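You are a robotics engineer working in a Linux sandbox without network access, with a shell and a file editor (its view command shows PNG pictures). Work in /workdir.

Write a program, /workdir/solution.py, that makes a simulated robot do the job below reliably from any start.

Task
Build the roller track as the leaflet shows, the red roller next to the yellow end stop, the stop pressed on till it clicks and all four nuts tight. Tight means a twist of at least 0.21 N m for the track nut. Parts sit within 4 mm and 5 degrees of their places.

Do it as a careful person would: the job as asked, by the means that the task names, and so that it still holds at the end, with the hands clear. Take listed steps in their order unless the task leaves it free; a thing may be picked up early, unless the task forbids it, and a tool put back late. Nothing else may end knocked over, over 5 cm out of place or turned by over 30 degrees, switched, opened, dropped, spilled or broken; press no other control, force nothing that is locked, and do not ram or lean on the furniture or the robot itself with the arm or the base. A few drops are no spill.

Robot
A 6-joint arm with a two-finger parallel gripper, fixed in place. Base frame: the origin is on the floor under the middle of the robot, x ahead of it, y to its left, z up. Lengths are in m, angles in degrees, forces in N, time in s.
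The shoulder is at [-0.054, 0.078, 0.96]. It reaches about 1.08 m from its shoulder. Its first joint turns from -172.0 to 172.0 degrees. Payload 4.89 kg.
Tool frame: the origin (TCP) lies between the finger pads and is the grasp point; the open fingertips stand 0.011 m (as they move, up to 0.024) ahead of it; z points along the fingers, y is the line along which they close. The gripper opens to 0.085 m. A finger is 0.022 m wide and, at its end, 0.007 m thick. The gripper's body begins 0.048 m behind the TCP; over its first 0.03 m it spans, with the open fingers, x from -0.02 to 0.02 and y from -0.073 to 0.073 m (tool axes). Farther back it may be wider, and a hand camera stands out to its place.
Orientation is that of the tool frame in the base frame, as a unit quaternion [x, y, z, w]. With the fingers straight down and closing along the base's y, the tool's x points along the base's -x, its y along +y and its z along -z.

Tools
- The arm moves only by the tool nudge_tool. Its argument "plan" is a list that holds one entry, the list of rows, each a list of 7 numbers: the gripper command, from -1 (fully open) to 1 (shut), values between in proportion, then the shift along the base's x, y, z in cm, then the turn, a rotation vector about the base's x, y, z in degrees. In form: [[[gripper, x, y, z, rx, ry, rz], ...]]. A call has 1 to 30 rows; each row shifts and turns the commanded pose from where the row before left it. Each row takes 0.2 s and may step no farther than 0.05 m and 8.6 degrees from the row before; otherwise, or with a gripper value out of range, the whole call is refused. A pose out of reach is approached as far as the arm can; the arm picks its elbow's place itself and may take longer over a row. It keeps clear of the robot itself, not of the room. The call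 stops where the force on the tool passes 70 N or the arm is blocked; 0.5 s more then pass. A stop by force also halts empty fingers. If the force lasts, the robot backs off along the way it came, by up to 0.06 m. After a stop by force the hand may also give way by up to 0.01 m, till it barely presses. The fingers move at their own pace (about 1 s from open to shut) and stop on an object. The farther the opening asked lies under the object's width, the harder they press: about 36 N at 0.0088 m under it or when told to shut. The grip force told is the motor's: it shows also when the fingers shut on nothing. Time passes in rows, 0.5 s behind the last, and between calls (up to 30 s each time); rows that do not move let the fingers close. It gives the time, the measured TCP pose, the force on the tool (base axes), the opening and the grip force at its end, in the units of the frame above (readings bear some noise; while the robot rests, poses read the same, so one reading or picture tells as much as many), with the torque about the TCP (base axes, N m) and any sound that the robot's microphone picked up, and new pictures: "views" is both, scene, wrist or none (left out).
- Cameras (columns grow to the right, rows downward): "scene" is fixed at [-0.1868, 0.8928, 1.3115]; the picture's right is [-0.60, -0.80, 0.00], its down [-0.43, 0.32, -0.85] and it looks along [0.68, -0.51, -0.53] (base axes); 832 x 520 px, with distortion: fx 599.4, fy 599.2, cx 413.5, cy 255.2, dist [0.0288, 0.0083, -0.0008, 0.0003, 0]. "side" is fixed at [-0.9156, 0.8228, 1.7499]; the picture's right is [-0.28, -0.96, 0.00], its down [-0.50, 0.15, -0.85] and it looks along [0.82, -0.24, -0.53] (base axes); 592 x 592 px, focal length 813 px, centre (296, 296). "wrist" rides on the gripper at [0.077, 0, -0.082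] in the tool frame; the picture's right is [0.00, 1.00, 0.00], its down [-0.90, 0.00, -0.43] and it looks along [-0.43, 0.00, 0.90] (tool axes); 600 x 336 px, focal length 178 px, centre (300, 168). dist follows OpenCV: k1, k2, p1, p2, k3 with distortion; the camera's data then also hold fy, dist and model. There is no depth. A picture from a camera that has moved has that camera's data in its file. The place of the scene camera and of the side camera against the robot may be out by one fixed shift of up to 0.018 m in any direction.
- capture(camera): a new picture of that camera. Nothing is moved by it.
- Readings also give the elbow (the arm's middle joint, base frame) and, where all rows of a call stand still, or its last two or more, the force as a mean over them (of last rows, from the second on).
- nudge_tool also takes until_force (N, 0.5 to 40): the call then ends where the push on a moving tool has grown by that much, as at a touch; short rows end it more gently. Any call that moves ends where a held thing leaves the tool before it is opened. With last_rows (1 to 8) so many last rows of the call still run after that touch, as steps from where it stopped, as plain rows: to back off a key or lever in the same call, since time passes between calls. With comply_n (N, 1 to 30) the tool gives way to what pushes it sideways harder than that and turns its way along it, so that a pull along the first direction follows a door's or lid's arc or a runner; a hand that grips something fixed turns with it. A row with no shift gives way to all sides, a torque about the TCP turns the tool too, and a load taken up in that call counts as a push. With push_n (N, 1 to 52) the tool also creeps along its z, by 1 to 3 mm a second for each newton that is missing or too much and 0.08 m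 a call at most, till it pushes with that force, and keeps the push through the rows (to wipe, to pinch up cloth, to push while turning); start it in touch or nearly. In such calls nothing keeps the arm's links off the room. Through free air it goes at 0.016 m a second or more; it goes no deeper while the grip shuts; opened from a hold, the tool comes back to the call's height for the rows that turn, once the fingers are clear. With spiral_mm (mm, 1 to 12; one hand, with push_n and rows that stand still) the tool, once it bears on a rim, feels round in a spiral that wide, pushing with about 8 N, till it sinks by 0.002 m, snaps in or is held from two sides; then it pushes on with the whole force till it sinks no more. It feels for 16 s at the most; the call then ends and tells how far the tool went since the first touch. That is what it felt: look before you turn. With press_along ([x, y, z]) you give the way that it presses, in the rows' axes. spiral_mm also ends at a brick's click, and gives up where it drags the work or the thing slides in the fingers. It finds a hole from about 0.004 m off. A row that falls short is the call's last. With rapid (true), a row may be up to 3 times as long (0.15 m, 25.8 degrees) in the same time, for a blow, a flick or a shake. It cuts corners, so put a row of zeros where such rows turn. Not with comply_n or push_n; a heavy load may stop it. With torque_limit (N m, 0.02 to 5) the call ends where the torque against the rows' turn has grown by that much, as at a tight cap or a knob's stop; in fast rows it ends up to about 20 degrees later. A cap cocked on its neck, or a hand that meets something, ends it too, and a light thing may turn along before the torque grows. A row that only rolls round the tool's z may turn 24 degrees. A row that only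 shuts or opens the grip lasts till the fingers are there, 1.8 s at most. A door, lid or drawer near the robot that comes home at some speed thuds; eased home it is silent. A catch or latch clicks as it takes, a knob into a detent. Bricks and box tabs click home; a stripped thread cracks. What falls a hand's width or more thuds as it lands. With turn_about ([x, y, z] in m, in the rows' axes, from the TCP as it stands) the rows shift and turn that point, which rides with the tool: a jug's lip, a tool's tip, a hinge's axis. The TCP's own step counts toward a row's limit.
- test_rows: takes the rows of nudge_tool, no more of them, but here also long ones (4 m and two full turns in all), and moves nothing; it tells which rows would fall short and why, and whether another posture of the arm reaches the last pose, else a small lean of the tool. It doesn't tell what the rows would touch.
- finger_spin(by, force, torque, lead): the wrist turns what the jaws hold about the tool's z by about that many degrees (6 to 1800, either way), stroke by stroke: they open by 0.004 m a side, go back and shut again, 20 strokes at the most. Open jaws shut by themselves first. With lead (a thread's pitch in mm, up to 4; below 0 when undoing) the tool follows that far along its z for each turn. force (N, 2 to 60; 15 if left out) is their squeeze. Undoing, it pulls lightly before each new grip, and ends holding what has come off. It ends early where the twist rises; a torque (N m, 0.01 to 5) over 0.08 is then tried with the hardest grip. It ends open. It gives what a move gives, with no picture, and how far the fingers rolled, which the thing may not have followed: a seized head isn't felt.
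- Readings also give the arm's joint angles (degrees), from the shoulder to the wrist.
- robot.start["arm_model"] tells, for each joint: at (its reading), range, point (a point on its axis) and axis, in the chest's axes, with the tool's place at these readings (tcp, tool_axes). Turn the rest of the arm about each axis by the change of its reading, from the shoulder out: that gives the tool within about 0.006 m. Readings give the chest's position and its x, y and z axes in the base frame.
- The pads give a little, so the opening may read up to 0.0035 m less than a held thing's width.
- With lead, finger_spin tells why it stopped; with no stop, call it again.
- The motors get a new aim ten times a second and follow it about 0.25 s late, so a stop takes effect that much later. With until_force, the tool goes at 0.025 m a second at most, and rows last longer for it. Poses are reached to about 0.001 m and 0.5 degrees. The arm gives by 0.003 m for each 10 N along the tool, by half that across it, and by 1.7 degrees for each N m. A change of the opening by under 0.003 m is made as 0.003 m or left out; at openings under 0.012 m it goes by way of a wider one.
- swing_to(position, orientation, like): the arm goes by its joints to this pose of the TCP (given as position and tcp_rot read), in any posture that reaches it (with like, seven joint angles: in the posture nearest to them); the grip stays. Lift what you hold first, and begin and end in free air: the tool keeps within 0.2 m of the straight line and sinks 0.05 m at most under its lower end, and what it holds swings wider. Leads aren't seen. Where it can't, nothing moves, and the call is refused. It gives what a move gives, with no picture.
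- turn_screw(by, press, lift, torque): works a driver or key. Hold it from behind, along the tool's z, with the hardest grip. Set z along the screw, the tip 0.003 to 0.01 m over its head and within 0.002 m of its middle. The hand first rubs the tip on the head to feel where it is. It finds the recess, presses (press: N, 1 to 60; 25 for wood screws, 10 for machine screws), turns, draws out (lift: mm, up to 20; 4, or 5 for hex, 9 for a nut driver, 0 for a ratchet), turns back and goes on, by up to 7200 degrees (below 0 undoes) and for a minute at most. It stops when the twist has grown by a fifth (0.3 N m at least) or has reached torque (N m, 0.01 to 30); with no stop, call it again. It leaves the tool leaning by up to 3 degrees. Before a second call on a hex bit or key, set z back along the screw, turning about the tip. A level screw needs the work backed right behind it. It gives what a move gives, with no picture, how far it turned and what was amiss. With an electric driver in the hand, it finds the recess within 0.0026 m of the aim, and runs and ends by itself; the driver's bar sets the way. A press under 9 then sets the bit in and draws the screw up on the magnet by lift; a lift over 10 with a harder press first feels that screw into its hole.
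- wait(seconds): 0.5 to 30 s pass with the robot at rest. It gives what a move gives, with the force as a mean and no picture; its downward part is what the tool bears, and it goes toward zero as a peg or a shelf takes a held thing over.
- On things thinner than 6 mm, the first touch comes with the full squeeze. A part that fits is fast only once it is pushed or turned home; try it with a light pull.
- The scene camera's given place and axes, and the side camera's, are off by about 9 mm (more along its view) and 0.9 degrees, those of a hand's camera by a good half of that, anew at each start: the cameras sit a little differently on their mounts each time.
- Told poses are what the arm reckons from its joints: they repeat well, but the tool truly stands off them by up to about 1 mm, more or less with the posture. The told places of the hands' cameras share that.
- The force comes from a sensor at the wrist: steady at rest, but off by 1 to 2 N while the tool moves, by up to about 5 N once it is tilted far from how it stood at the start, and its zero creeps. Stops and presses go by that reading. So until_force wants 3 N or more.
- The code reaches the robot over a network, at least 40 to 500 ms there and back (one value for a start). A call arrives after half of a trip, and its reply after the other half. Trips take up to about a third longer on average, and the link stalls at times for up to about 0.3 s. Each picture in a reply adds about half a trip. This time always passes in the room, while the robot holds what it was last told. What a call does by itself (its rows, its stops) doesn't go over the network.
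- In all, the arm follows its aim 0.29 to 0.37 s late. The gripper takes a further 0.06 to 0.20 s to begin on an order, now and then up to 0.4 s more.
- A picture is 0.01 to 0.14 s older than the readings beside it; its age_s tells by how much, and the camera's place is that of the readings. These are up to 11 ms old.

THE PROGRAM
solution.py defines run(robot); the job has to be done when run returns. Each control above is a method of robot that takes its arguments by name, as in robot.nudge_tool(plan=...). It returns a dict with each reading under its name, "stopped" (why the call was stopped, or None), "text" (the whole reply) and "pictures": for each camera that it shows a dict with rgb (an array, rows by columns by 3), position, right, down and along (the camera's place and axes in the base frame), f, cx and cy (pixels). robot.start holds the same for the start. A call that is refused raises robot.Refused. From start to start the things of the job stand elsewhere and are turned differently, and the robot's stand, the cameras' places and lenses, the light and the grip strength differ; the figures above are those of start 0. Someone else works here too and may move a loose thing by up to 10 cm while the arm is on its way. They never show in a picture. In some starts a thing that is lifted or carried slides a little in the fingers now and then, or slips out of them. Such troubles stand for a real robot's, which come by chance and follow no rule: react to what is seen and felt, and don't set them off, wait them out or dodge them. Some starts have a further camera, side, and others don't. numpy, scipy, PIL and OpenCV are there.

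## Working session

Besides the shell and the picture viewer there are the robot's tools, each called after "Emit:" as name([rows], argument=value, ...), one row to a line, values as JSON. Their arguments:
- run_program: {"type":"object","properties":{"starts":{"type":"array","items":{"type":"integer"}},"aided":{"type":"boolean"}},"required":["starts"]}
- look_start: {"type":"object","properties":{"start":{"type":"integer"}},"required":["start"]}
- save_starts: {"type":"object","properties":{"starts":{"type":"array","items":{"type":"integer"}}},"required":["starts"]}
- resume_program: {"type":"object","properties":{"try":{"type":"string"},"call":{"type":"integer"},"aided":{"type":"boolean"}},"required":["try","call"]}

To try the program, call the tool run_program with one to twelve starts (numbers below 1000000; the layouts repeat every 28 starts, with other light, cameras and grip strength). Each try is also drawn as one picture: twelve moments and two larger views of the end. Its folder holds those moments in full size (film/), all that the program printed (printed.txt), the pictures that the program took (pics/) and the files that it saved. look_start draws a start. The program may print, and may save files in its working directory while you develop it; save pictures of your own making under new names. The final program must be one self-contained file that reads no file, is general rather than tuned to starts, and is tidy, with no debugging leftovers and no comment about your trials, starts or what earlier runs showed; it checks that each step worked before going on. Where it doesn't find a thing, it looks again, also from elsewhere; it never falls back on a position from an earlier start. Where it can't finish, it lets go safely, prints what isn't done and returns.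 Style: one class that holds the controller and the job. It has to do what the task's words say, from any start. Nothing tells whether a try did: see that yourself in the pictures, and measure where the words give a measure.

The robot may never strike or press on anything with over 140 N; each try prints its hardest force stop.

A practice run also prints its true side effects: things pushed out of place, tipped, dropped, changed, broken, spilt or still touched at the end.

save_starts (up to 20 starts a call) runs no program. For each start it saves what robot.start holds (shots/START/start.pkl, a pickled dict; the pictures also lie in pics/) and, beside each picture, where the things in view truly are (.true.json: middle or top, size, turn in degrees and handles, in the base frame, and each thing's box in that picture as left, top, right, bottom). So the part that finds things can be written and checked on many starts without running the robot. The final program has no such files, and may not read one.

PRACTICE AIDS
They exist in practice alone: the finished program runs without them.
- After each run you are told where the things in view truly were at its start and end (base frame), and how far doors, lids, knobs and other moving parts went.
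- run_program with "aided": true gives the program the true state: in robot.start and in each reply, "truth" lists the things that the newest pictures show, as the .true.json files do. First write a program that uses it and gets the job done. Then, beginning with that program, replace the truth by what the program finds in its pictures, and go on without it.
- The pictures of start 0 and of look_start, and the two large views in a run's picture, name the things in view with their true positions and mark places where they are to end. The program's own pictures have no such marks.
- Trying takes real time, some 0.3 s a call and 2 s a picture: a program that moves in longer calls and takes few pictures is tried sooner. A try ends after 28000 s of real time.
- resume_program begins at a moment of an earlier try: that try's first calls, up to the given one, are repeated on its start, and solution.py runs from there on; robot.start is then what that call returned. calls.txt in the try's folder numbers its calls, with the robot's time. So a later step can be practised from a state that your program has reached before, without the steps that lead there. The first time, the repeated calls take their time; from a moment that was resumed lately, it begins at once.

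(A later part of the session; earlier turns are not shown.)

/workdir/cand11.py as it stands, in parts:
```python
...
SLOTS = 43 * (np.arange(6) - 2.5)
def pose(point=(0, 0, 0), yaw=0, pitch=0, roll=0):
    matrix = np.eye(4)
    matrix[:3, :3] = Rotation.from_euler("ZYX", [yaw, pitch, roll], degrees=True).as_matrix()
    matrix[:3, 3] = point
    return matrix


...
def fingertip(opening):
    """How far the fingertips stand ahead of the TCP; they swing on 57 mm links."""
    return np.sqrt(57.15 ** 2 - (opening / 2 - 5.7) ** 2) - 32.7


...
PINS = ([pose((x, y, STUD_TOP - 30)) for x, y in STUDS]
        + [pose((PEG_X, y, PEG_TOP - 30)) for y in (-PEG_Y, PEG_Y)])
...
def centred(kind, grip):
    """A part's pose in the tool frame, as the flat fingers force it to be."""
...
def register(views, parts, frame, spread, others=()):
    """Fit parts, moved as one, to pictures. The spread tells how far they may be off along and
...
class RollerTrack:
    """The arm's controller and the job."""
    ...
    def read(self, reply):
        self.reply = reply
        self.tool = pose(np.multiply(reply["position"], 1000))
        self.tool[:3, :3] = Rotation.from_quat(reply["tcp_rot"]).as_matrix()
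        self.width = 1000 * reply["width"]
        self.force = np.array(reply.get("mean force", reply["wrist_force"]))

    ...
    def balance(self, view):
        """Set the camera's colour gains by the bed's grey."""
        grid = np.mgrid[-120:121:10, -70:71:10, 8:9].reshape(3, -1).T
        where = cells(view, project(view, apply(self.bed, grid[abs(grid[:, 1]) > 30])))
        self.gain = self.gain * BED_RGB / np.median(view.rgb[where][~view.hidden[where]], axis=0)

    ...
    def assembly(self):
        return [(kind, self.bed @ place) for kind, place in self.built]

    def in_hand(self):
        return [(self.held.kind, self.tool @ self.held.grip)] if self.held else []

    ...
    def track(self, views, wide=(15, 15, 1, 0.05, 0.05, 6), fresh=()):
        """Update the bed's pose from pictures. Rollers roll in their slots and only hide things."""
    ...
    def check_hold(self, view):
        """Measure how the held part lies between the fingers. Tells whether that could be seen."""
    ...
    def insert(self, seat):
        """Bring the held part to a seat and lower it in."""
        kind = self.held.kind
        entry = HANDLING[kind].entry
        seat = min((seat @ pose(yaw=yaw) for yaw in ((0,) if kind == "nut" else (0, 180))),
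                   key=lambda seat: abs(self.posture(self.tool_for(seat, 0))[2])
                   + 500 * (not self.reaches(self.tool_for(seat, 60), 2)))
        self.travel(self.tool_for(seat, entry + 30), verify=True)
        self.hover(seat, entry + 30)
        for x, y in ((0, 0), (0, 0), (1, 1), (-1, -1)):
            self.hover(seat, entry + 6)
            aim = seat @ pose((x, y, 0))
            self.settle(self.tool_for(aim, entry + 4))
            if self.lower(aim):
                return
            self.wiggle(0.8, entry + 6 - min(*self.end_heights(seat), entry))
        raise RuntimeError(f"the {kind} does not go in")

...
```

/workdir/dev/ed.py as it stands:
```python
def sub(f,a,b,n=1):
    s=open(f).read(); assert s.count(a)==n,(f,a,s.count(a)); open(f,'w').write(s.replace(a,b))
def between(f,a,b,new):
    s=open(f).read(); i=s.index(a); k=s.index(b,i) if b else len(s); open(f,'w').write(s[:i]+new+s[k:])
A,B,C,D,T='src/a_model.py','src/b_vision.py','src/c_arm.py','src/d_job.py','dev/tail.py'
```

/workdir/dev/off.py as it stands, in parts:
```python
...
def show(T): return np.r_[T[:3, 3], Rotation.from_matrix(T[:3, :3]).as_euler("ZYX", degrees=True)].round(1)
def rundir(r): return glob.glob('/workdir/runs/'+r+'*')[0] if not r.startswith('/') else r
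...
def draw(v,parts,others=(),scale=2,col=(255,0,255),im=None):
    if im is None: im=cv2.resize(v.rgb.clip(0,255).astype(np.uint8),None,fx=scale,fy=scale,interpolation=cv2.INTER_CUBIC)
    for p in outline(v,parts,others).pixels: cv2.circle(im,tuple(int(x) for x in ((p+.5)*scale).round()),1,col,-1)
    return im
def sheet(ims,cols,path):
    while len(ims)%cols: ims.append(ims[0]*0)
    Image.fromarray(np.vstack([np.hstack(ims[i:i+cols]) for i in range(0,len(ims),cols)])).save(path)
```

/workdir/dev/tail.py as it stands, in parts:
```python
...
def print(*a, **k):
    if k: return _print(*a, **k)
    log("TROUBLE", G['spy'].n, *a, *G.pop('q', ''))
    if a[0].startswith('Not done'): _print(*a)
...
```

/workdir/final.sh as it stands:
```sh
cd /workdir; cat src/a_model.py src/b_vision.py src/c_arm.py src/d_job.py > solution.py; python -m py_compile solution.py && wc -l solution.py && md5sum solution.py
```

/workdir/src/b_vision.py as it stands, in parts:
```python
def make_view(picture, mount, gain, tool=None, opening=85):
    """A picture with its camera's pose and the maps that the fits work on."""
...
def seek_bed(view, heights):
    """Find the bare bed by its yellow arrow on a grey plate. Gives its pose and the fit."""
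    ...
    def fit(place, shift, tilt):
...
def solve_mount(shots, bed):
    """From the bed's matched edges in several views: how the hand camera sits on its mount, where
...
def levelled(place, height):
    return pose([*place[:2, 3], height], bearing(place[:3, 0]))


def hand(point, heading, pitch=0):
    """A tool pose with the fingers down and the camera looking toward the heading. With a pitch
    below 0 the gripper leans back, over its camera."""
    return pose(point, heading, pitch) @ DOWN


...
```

View /workdir/v/a.png

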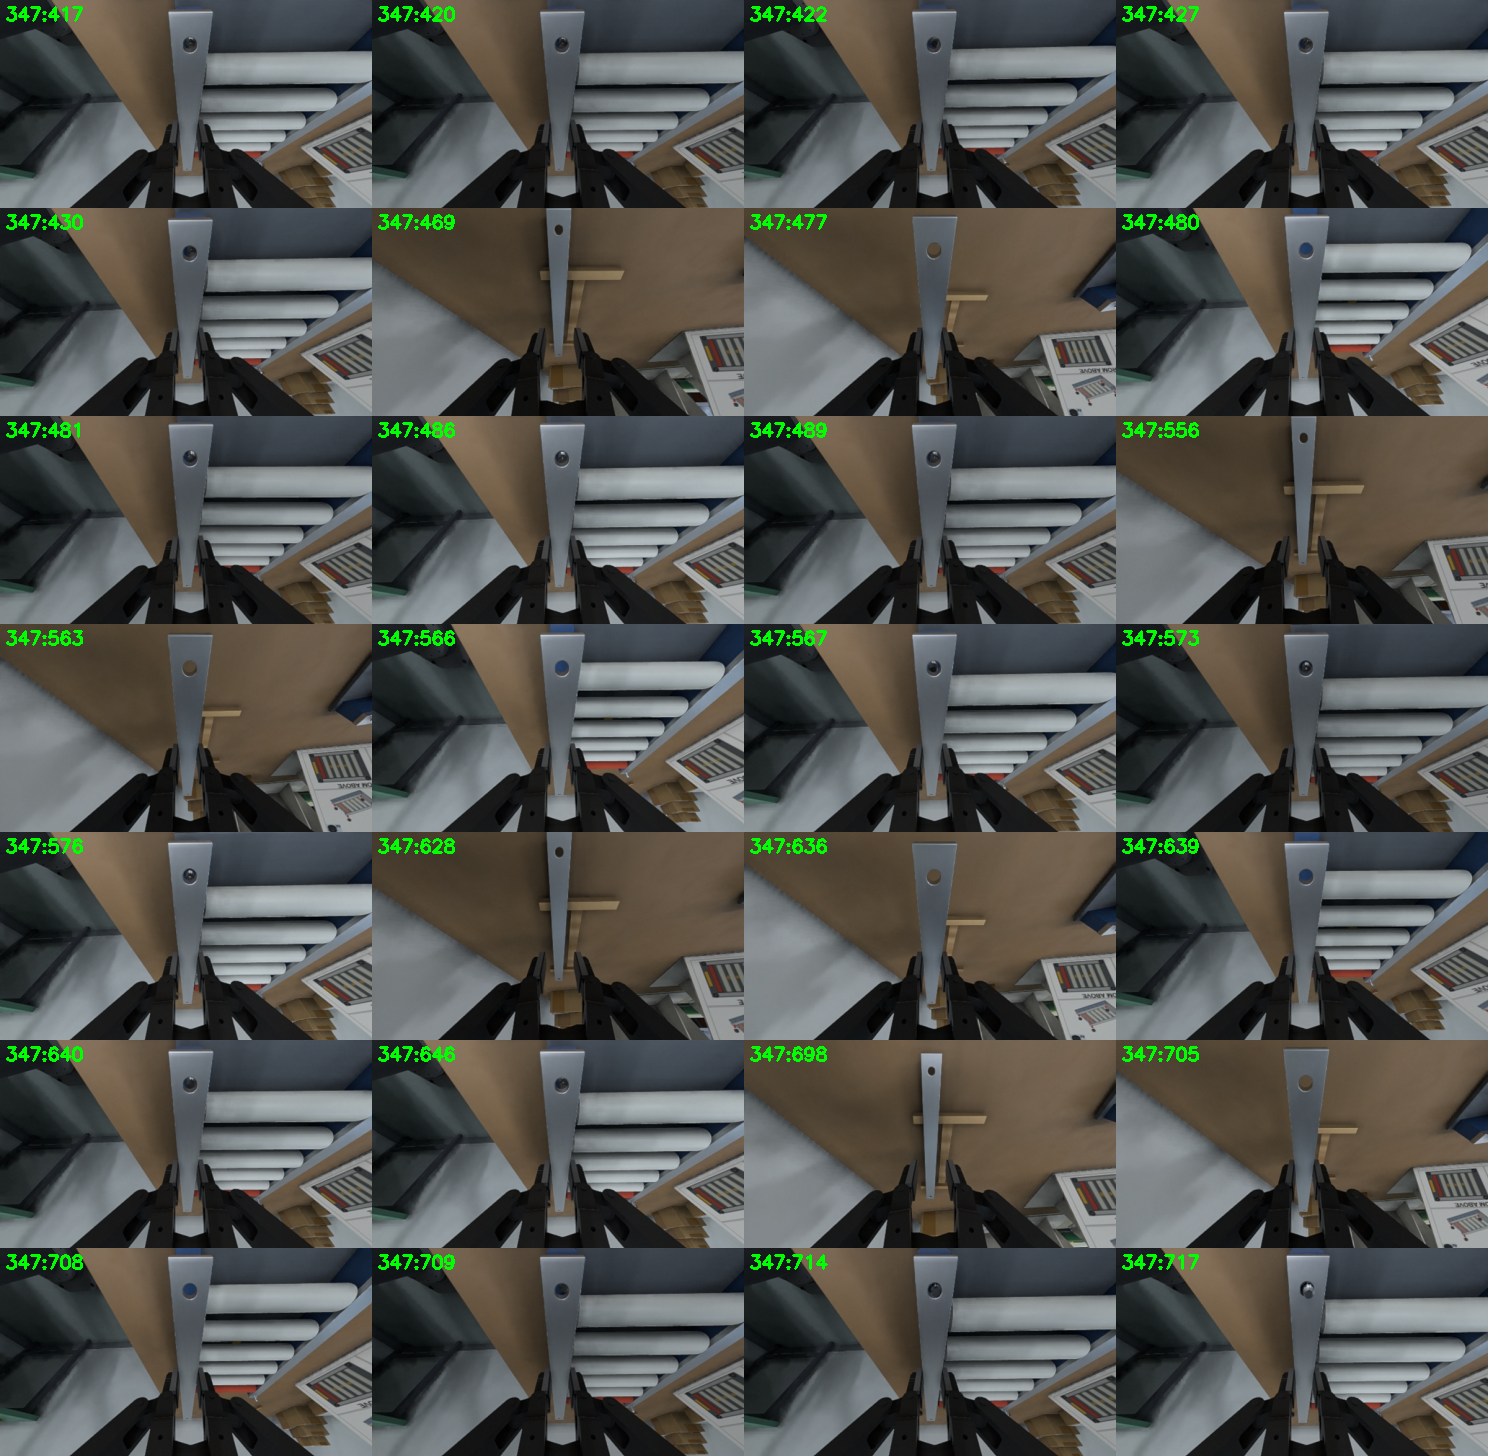

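```bash
cd /workdir && grep -l "first.pkl\|f1.pkl" dev/*.py; echo; cat $(grep -l "f1.pkl\|'f'+\|f{" dev/*.py | head -1) | head -40; echo ----; head -30 dev/s2.py
```

```text
dev/head.py
dev/room.py

----
import sys
which=sys.argv[1]; sys.argv=sys.argv[:1]
txt=open('/workdir/dev/sv.py').read().split("if __name__")[0]
off=open('/workdir/dev/off.py').read().replace("/workdir/src/","/workdir/"+which+"/")
exec(off); exec(txt.replace("exec(open('/workdir/dev/off.py').read())",""))
import cv2; cv2.setNumThreads(1)
n=0; t00=time.time()
for f in sorted(glob.glob('/workdir/runs/*/surv.pkl'))[::-1]:
    d=f[:-9]
    for s in pickle.load(open(f,'rb')):
        try:
            j=job(s['state'])
            if sum(k in('rail','bar') for k,_ in j.built)>=4: continue
            replay(d,s); n+=1
        except Exception as e: print(d[-12:],s['n'],'skip',repr(e)[:60],flush=True)
        if n>=110: break
    if n>=110: break
print(n,'surveys',round(time.time()-t00))
```

```bash
cd /workdir && grep -n "^def " src/b_vision.py | tr '\n' ';'; echo; sed -n '/^def register/,/^def solve_mount/p' src/b_vision.py | head -95
```

```text
3:def make_view(picture, mount, gain, tool=None, opening=85):;30:def slope_maps(rgb):;37:def colour_maps(rgb):;50:def blurred(view, blur):;58:def gripper_boxes(opening):;72:def gripper_points(opening):;79:def project(view, points):;88:def back_project(view, pixels, height):;94:def cells(view, pixels):;101:def colour_at(view, points, colour, unseen=np.nan):;106:def rgb_at(view, points):;110:def covered(points, eye, kind, place):;119:def outline(view, parts, others=()):;162:def scorer(edges, frame, count):;189:def search(outlines, frame, spread):;206:def measure(edges, reach):;224:def register(views, parts, frame, spread, others=()):;262:def best_fit(views, parts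, frame, spreads, others=()):;272:def misfit(edges, frame):;278:def judge(edges, frame):;293:def seek_bed(view, heights):;322:def plan_view(view, maps, frame, half, height, cell):;332:def kernels(length, width, yaw, cell):;348:def peaks(image, least):;354:def guesses(view, kind, rest, frame, known, possible):;381:def fit_resting(views, kind, place, known):;393:def fit_fallen(views, kind, place, eye, known):;407:def brassiness(rgb):;411:def bare_bed(view, known):;420:def nut_spots(views, frame, known, possible):;449:def fit_tumbled(views, point, known):;471:def slots_up(views, place):;482:def distinct(kind, found):;492:def bare_table(views, frame):;507:def table_frame(points, room, frame):;522:def solve_mount(shots, bed):;540:def levelled(place, height):;544:def hand(point, heading, pitch=0):;550:def shifted(place, offset):;
def register(views, parts, frame, spread, others=()):
    """Fit parts, moved as one, to pictures. The spread tells how far they may be off along and
    about the frame's axes. Gives their motion, its quality, and the edges that were matched. Of
    several pictures, one that shows a single side is left out: any straight edge would fit it."""
    spread, motion = np.array(spread, float), np.eye(4)
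    for reach in ([0] if spread[:3].max() > 2 else []) + [2.5, 1.5, 1.5]:
        moved = [(kind, motion @ place) for kind, place in parts]
        outlines = [outline(view, moved, others) for view in views]
        outlines = [edges for edges in outlines if len(edges.points) >= 16
                    and (len(views) == 1 or norm(edges.inward.mean(0)) < 0.9)]
        if not outlines:
            return SimpleNamespace(motion=np.eye(4), quality=0.0, marks=[])
        if not reach:
            motion = search(outlines, frame, spread)
            continue
        for edges in outlines:
            edges.found = measure(edges, reach)
            edges.good = good = edges.sharp & np.isfinite(edges.found)
            edges.local = apply(inv(motion @ frame), edges.points[good])
            edges.wanted = edges.pixels[good] + edges.found[good, None] * edges.inward[good]

        def misses(step):
            return np.concatenate([misfit(edges, frame @ twist(step)) for edges in outlines])

        sofar = inv(frame) @ motion @ frame
        step = np.r_[sofar[:3, 3], turn_between(np.eye(4), sofar)]
        slope = 100 * np.transpose([misses(step + unit) - misses(step) for unit in np.eye(6) / 100])
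        for scale in (reach, reach / 2, 0.5, 0.4):
            miss = misses(step)
            weighted = slope.T / (1 + (miss / scale) ** 2) ** 2
            step -= np.linalg.solve(weighted @ slope + np.diag(spread ** -2.0),
                                    weighted @ miss + step * spread ** -2.0)
        motion = frame @ twist(step) @ inv(frame)
    marks = sorted(judge(edges, motion @ frame) for edges in outlines)
    quality = sum(marks[-3:]) / min(len(views), max(2, len(marks)), 3)
    return SimpleNamespace(motion=motion, quality=quality, marks=marks, outlines=outlines)


def best_fit(views, parts, frame, spreads, others=()):
    """Fit with one spread after the other; a wider one has to do clearly better to be taken."""
    best = register(views, parts, frame, spreads[0], others)
    for spread in spreads[1:]:
        if best.quality < 0.92:
            fit = register(views, parts, frame, spread, others)
            best = fit if fit.quality > best.quality + 0.07 else best
    return best


def misfit(edges, frame):
    """By how many pixels the matched edges miss the picture's, with their frame at a pose."""
    pixels = project(edges.view, apply(frame, edges.local))
    return ((pixels - edges.wanted) * edges.inward[edges.good]).sum(1)


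def judge(edges, frame):
    """From 0 to 1: whether the edges are there, with the right colour inside and another one
    outside. The worst side counts for half."""
    view, agree = edges.view, ~edges.sharp & np.isfinite(edges.found)
    agree[edges.good] = abs(misfit(edges, frame)) < 0.9
    inside = cells(view, edges.pixels + edges.depth * edges.inward)
    outside = cells(view, edges.pixels - 2.5 * edges.inward)
    inner, outer = view.smooth[inside], view.smooth[outside]
    contrast = ramp(norm(inner - outer, axis=1) / (norm(inner + outer, axis=1) + 40), 0.02, 0.06)
    score = (agree * (0.25 + 0.75 * view.colours[(*inside, edges.colour)])
             * np.where(edges.outer, contrast, 1))
    alike = edges.inward @ edges.inward.T > 0.8
    return (score.mean() + ((alike @ score + 3 * score.mean()) / (alike.sum(1) + 3)).min()) / 2


def seek_bed(view, heights):
    """Find the bare bed by its yellow arrow on a grey plate. Gives its pose and the fit."""
    grid = np.mgrid[-180:181:10, -120:121:10, 8:9].reshape(3, -1).T
    on_plate = (abs(grid[:, 0]) < 145) & (abs(grid[:, 1]) < 90)
    plate = grid[on_plate & ((abs(grid[:, 0]) > 75) | (abs(grid[:, 1]) > 30))]
    around = grid[(abs(grid[:, 0]) > 165) | (abs(grid[:, 1]) > 105)]
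    arrow = np.array([(x, 0, 8) for x in range(-50, 50, 8)] + [(26, 11, 8), (26, -11, 8)])
    yellow = (view.colours[..., COLOURS.index("yellow")] > 0.3) & ~view.hidden
    count, labels, stats, _ = cv2.connectedComponentsWithStats(yellow.astype(np.uint8))
    guesses = []
    for label in (k for k in range(1, count) if 12 < stats[k, cv2.CC_STAT_AREA] < 8000):
        pixels = np.argwhere(labels == label)[:, ::-1]
        for height, flip in product(heights, (0, 180)):
            points = back_project(view, pixels, height + 8)
            axis = np.linalg.eigh(np.cov(points[:, :2].T))[1][:, 1]
            place = pose(points.mean(0) - 8 * Z, bearing(axis) + flip)
            score = (colour_at(view, apply(place, arrow), "yellow", 0.3).mean()
                     * colour_at(view, apply(place, plate), "grey", 0.6).mean() ** 2
                     * (1 - colour_at(view, apply(place, around), "grey", 0.5).mean()))
            guesses.append((score, place))
    best = None, SimpleNamespace(quality=0.0)
    for score, place in ranked(guesses)[:4]:
        if score > 0.15:
            fit = register([view], [("bed", place)], place, (14, 14, 20, 1.5, 1.5, 5))
            if fit.quality > best[1].quality:
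                best = fit.motion @ place, fit
```

```bash
cd /workdir && sed -n 3,28p src/b_vision.py; cat > dev/rec.py <<'EOF'
# rebuild the calibration of a plain run from its pictures
exec(open('/workdir/dev/off.py').read())
cv2.setNumThreads(1)
A=np.radians(25.42); CAM=np.eye(4); CAM[:3,:3]=np.array([[0,1,0],[-np.cos(A),0,-np.sin(A)],[-np.sin(A),0,np.cos(A)]]).T; CAM[:3,3]=77,0,-82
def load(r,n):
    f=f"{rundir(r)}/pics/{n:03d}_wrist"; p=json.load(open(f+'.json')); p['rgb']=np.array(Image.open(f+'.png').convert('RGB'))
    c=np.eye(4); c[:3,:3]=Rotation.from_matrix(np.array([p['right'],p['down'],p['along']]).T).as_matrix(); c[:3,3]=np.multiply(p['position'],1000)
    return p,c@inv(CAM)
def numbers(r): return sorted(int(f.split('/')[-1].split('_')[0]) for f in glob.glob(rundir(r)+'/pics/*wrist.json'))
def blank():
    j=RollerTrack.__new__(RollerTrack); j.mount,j.gain=np.eye(4),np.ones(3); j.loose,j.racks,j.bumps,j.blanks=[],[],[],[]; j.held=None; j.built=[('bed',np.eye(4))]; return j
def see(j,r,n,width=85):
    p,j.tool=load(r,n); j.aim=j.tool; j.width=width; return make_view(p,j.mount,j.gain,j.tool,width)
def calibrated(r):
    j=blank(); N=numbers(r)[1:]; place,fit=seek_bed(see(j,r,N[0]),np.arange(560,921,20)); j.bed=levelled(place,place[2,3]); shots=[]
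    for n in N[1:8]:
        v=see(j,r,n); place,fit=seek_bed(v,j.bed[2,3]+np.array([-20,0,20]))
        if fit.quality>.6:
            j.bed=levelled(place,place[2,3])
            if not shots: j.balance(v)
            shots+=fit.outlines
    j.mount,j.bed,miss=solve_mount(shots,j.bed); j.table=j.bed.copy(); j.miss=miss,len(shots); return j
EOF
cat > dev/b347.py <<'EOF'
exec(open('/workdir/dev/rec.py').read())
r='054_start347'; j=calibrated(r); print(j.miss,show(j.bed),show(j.mount))
true=pose((830,-145,j.bed[2,3]),-92.0)
far=np.sign(true[:3,1]@X)*88
j.built+=[('rail',pose((0,y,23))) for y in(-88,88)]+[('roller',pose((x,0,32),90)) for x in SLOTS[:-1]]+[('red roller',pose((SLOTS[-1],0,32),90)),('bar',pose((0,far,41)))]
j.bed=true.copy(); j.track([see(j,r,n,12) for n in (693,694,692)]); good=j.bed.copy(); print('bed from survey',show(good))
pickle.dump((j.mount,j.gain,good,j.built,far),open('/workdir/dev/b347.pkl','wb'))
grip0=inv(hand((-43,0,3-9.5),0,-21)@pose(-fingertip(20)*Z))
print('grip0',show(grip0))
for seq in ((407,411,412,417),(477,480,481,486),(563,566,567),(636,639,640),(705,708,709,714,717)):
    j.bed=good.copy(); j.held=SimpleNamespace(kind='bar',grip=centred('bar',grip0))
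    for k,n in enumerate(seq):
        v=see(j,r,n,19.5); ok=j.check_hold(v)
        if k in(1,2): j.track([v])
        print(n,ok,'grip',show(j.held.grip)[[0,2,4]],'bed',show(inv(good)@j.bed)[:4],'bar-seat',show(inv(good@pose((0,-far,41)))@j.tool@j.held.grip)[:5])
    print()
EOF
python dev/b347.py
```

```text
def make_view(picture, mount, gain, tool=None, opening=85):
    """A picture with its camera's pose and the maps that the fits work on."""
    told = np.eye(4)
    axes = np.transpose([picture["right"], picture["down"], picture["along"]])
    told[:3, :3] = Rotation.from_matrix(axes).as_matrix()
    told[:3, 3] = np.multiply(picture["position"], 1000)
    lens = picture.get("dist")
    view = SimpleNamespace(
        told=told, camera=told @ mount, tool=tool,
        focal=np.array([picture["f"], picture.get("fy") or picture["f"]]),
        centre=np.array([picture["cx"], picture["cy"]]) - 0.5,
        lens=(0, 0) if lens is None else lens[:2])
    view.rgb = (np.asarray(picture["rgb"]) * gain).astype(np.float32)
    view.light = cv2.GaussianBlur((view.rgb / 255) ** 1.7, (0, 0), 0.6)
    view.smooth = cv2.GaussianBlur(view.rgb, (0, 0), 0.8)
    view.slopes, view.colours = slope_maps(view.smooth), colour_maps(view.smooth)
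    view.blurred = {}
    hidden = np.ones(view.rgb.shape[:2], np.uint8)
    hidden[3:-3, 3:-3] = 0
    if tool is not None:
        for box in gripper_boxes(opening):
            pixels = project(view, apply(tool, box)).clip(-3000, 3000)
            cv2.fillConvexPoly(hidden, cv2.convexHull(pixels.round().astype(np.int32)), 1)
    view.hidden = cv2.dilate(hidden, np.ones((5, 5), np.uint8)) > 0
    return view

(np.float64(0.2863814221938904), 7) [ 899.4 -149.   741.1  -93.3    0.     0. ] [-1.6 -1.9 -3.2  0.1 -0.1 -0.5]
bed from survey [ 829.9 -144.2  741.6  -92.8    0.     0. ]
grip0 [-42.5   0.   33.6 180.  -21.  180. ]
407 True grip [-42.5  34.  -21.2] bed [0. 0. 0. 0.] bar-seat [408.1 152.3  53.   74.9   0.2]
411 True grip [-43.   34.4 -21.3] bed [-3.5  0.8 -0.7 -0.4] bar-seat [ 0.6 -0.4 50.4 -0.   0. ]
412 True grip [-43.1  34.5 -21.2] bed [-3.5  0.1 -0.6 -0.5] bar-seat [-4.   1.8 25.2 -0.1 -0. ]
417 True grip [-43.   34.7 -21.3] bed [-3.5  0.1 -0.6 -0.5] bar-seat [-4.1  1.1 19.7 -0.4  0.1]

477 True grip [-42.8  34.4 -21.1] bed [0. 0. 0. 0.] bar-seat [408.2 153.1  51.8  74.9   0.3]
480 True grip [-42.7  34.5 -21.1] bed [-3.2  1.  -0.9 -0.3] bar-seat [ 1.   0.9 49.8 -0.2 -0.1]
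481 True grip [-42.7  34.5 -21.1] bed [-3.3  0.6 -0.5 -0.4] bar-seat [-4.1  0.7 25.2 -0.2  0.2]
486 True grip [-42.7  34.6 -21.2] bed [-3.3  0.6 -0.5 -0.4] bar-seat [-4.1  0.5 19.7 -0.6  0.1]

563 True grip [-43.1  33.6 -21. ] bed [0. 0. 0. 0.] bar-seat [403.9 152.5  53.3  73.6   0.2]
566 True grip [-43.1  33.7 -20.9] bed [-3.5  0.8 -0.8 -0.3] bar-seat [-1.3  0.1 51.  -0.1  0.1]
567 True grip [-43.1  33.8 -20.9] bed [-3.6  0.5 -0.5 -0.4] bar-seat [-4.1  1.4 25.  -0.6  0.2]

636 True grip [-43.8  34.4 -20.8] bed [0. 0. 0. 0.] bar-seat [402.5 153.   52.3  73.6  -0. ]
639 True grip [-43.9  34.3 -20.8] bed [-3.1  1.  -0.8 -0.4] bar-seat [-0.4 -0.2 49.1 -0.2 -0.3]
640 True grip [-43.9  34.4 -20.8] bed [-2.3  0.4 -0.7 -0.4] bar-seat [-3.3  1.1 24.  -0.2 -0.1]

705 True grip [-42.7  33.5 -21. ] bed [0. 0. 0. 0.] bar-seat [401.3 151.7  52.6  73.6   0.2]
708 True grip [-42.6  33.5 -21. ] bed [-2.5  0.9 -1.  -0.4] bar-seat [-0.   0.9 49.4 -0.4 -0.3]
709 True grip [-42.9  33.9 -20.9] bed [-2.5 -0.  -0.6 -0.4] bar-seat [-0.6  0.3 24.4 -0.4 -0.3]
714 True grip [-43.1  33.1 -20.2] bed [-2.5 -0.  -0.6 -0.4] bar-seat [-0.2  0.  17.  -0.9 -1. ]
717 True grip [-43.4  32.1 -19.2] bed [-2.5 -0.  -0.6 -0.4] bar-seat [-0.3 -0.1 14.9 -0.9 -1.9]
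```

```bash
cd /workdir && cat > dev/b347b.py <<'EOF'
exec(open('/workdir/dev/rec.py').read())
r='054_start347'; j=blank(); j.mount,j.gain,good,j.built,far=pickle.load(open('/workdir/dev/b347.pkl','rb')); j.table=good.copy(); j.table[2,3]=741.1
grip0=inv(hand((-43,0,3-9.5),0,-21)@pose(-fingertip(20)*Z)); ims=[]
for n in (411,412):
    j.bed=good.copy(); j.held=SimpleNamespace(kind='bar',grip=centred('bar',grip0)); v=see(j,r,n,19.5); j.check_hold(v)
    bed=levelled(j.bed,j.table[2,3])
    firm=[(k,bed@p) for k,p in j.built if 'roller' not in k]
    others=[p for p in j.assembly() if 'roller' in p[0]]+j.in_hand()+[('pin',bed@p) for p in PINS]; others+=[('axle',p) for k,p in others if 'roller' in k]
    for sp in ((2,2,.5,.05,.05,.7),(15,15,1,.05,.05,6)):
        f=register([v],firm,bed,sp,others); print(n,sp[0],round(f.quality,2),show(inv(bed)@f.motion@bed)[:4],len(f.outlines[0].points),f.outlines[0].good.sum())
    v.rgb=255*(v.rgb/255).clip(0,1)**.6
    ims.append(draw(v,firm,others,scale=3)[:620,500:])
sheet(ims,1,'/workdir/v/a.png')
EOF
python dev/b347b.py
```

```text
411 2 0.64 [-0.3  0.5 -0.1 -0.4] 64 63
411 15 0.86 [-3.6  0.8 -0.3 -0.4] 63 63
412 2 0.87 [ 0.2  0.3 -0.2 -0.5] 56 56
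412 15 0.9 [ 0.2  0.3 -0.2 -0.5] 55 55
```

View /workdir/v/a.png

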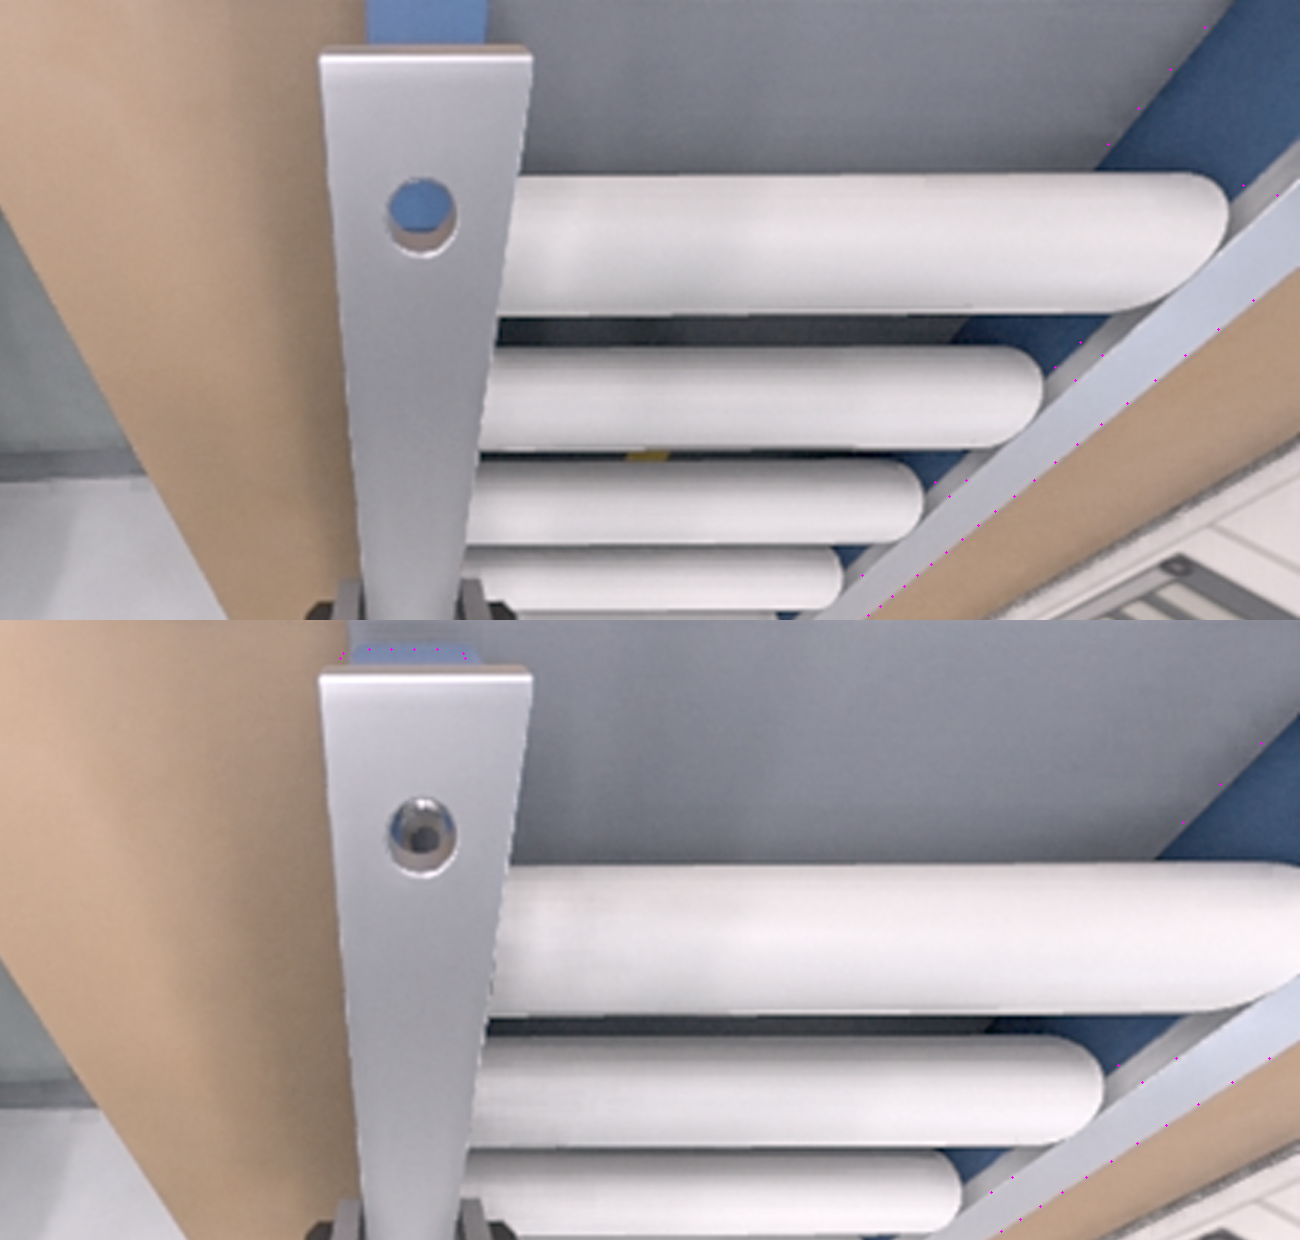

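```bash
cd /workdir && ls runs/*/states.pkl | cut -d/ -f2 | cut -c1-3 | uniq -c | tr '\n' ' '; echo; grep -ln "\.track(" dev/*.py | tr '\n' ' '; echo; f=$(ls runs/*/states.pkl | tail -1); python - "$f" <<'EOF'
import pickle,sys
exec(open('/workdir/dev/off.py').read())
S=pickle.load(open(sys.argv[1],'rb')); print(sys.argv[1],type(S),len(S)); k=list(S)[5]; print(list(S)[:12]); print(list(pickle.loads(S[k])) if isinstance(S[k],bytes) else type(S[k]))
import os; print([f for f in os.listdir(os.path.dirname(sys.argv[1]))])
EOF
```

```text
      2 015       8 017       4 019       6 020       6 021       6 022       6 023       8 024       6 025       1 026       1 027       1 028       3 030       8 035 
dev/b347.py dev/r1.py 
runs/035_start226/states.pkl <class 'dict'> 4Traceback (most recent call last):
  File "<stdin>", line 3, in <module>
IndexError: list index out of range
```

```bash
cd /workdir && python - <<'EOF'
exec(open('dev/ed.py').read())
sub(D,'''        """Bring the held part to a seat and lower it in."""
''','''        """Bring the held part to a seat and lower it in. If it won't go, try a little aside, and
        farther along its length, where the pictures tell least."""
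''')
sub(D,'''((0, 0), (0, 0), (1, 1), (-1, -1)):''','''((0, 0), (0, 0), (1, 1), (-1, -1), (3, 0), (-3, 0)):''')
EOF
sh final.sh; awk 'length>100' solution.py | wc -l; diff cand11.py solution.py; cp solution.py cand12.py; cp -r src src_bak15
```

```text
1840 solution.py
cfe01c85354d25ee5316bb143ffa9307  solution.py
0
1562c1562,1563
<         """Bring the held part to a seat and lower it in."""
---
>         """Bring the held part to a seat and lower it in. If it won't go, try a little aside, and
>         farther along its length, where the pictures tell least."""
1570c1571
<         for x, y in ((0, 0), (0, 0), (1, 1), (-1, -1)):
---
>         for x, y in ((0, 0), (0, 0), (1, 1), (-1, -1), (3, 0), (-3, 0)):
```

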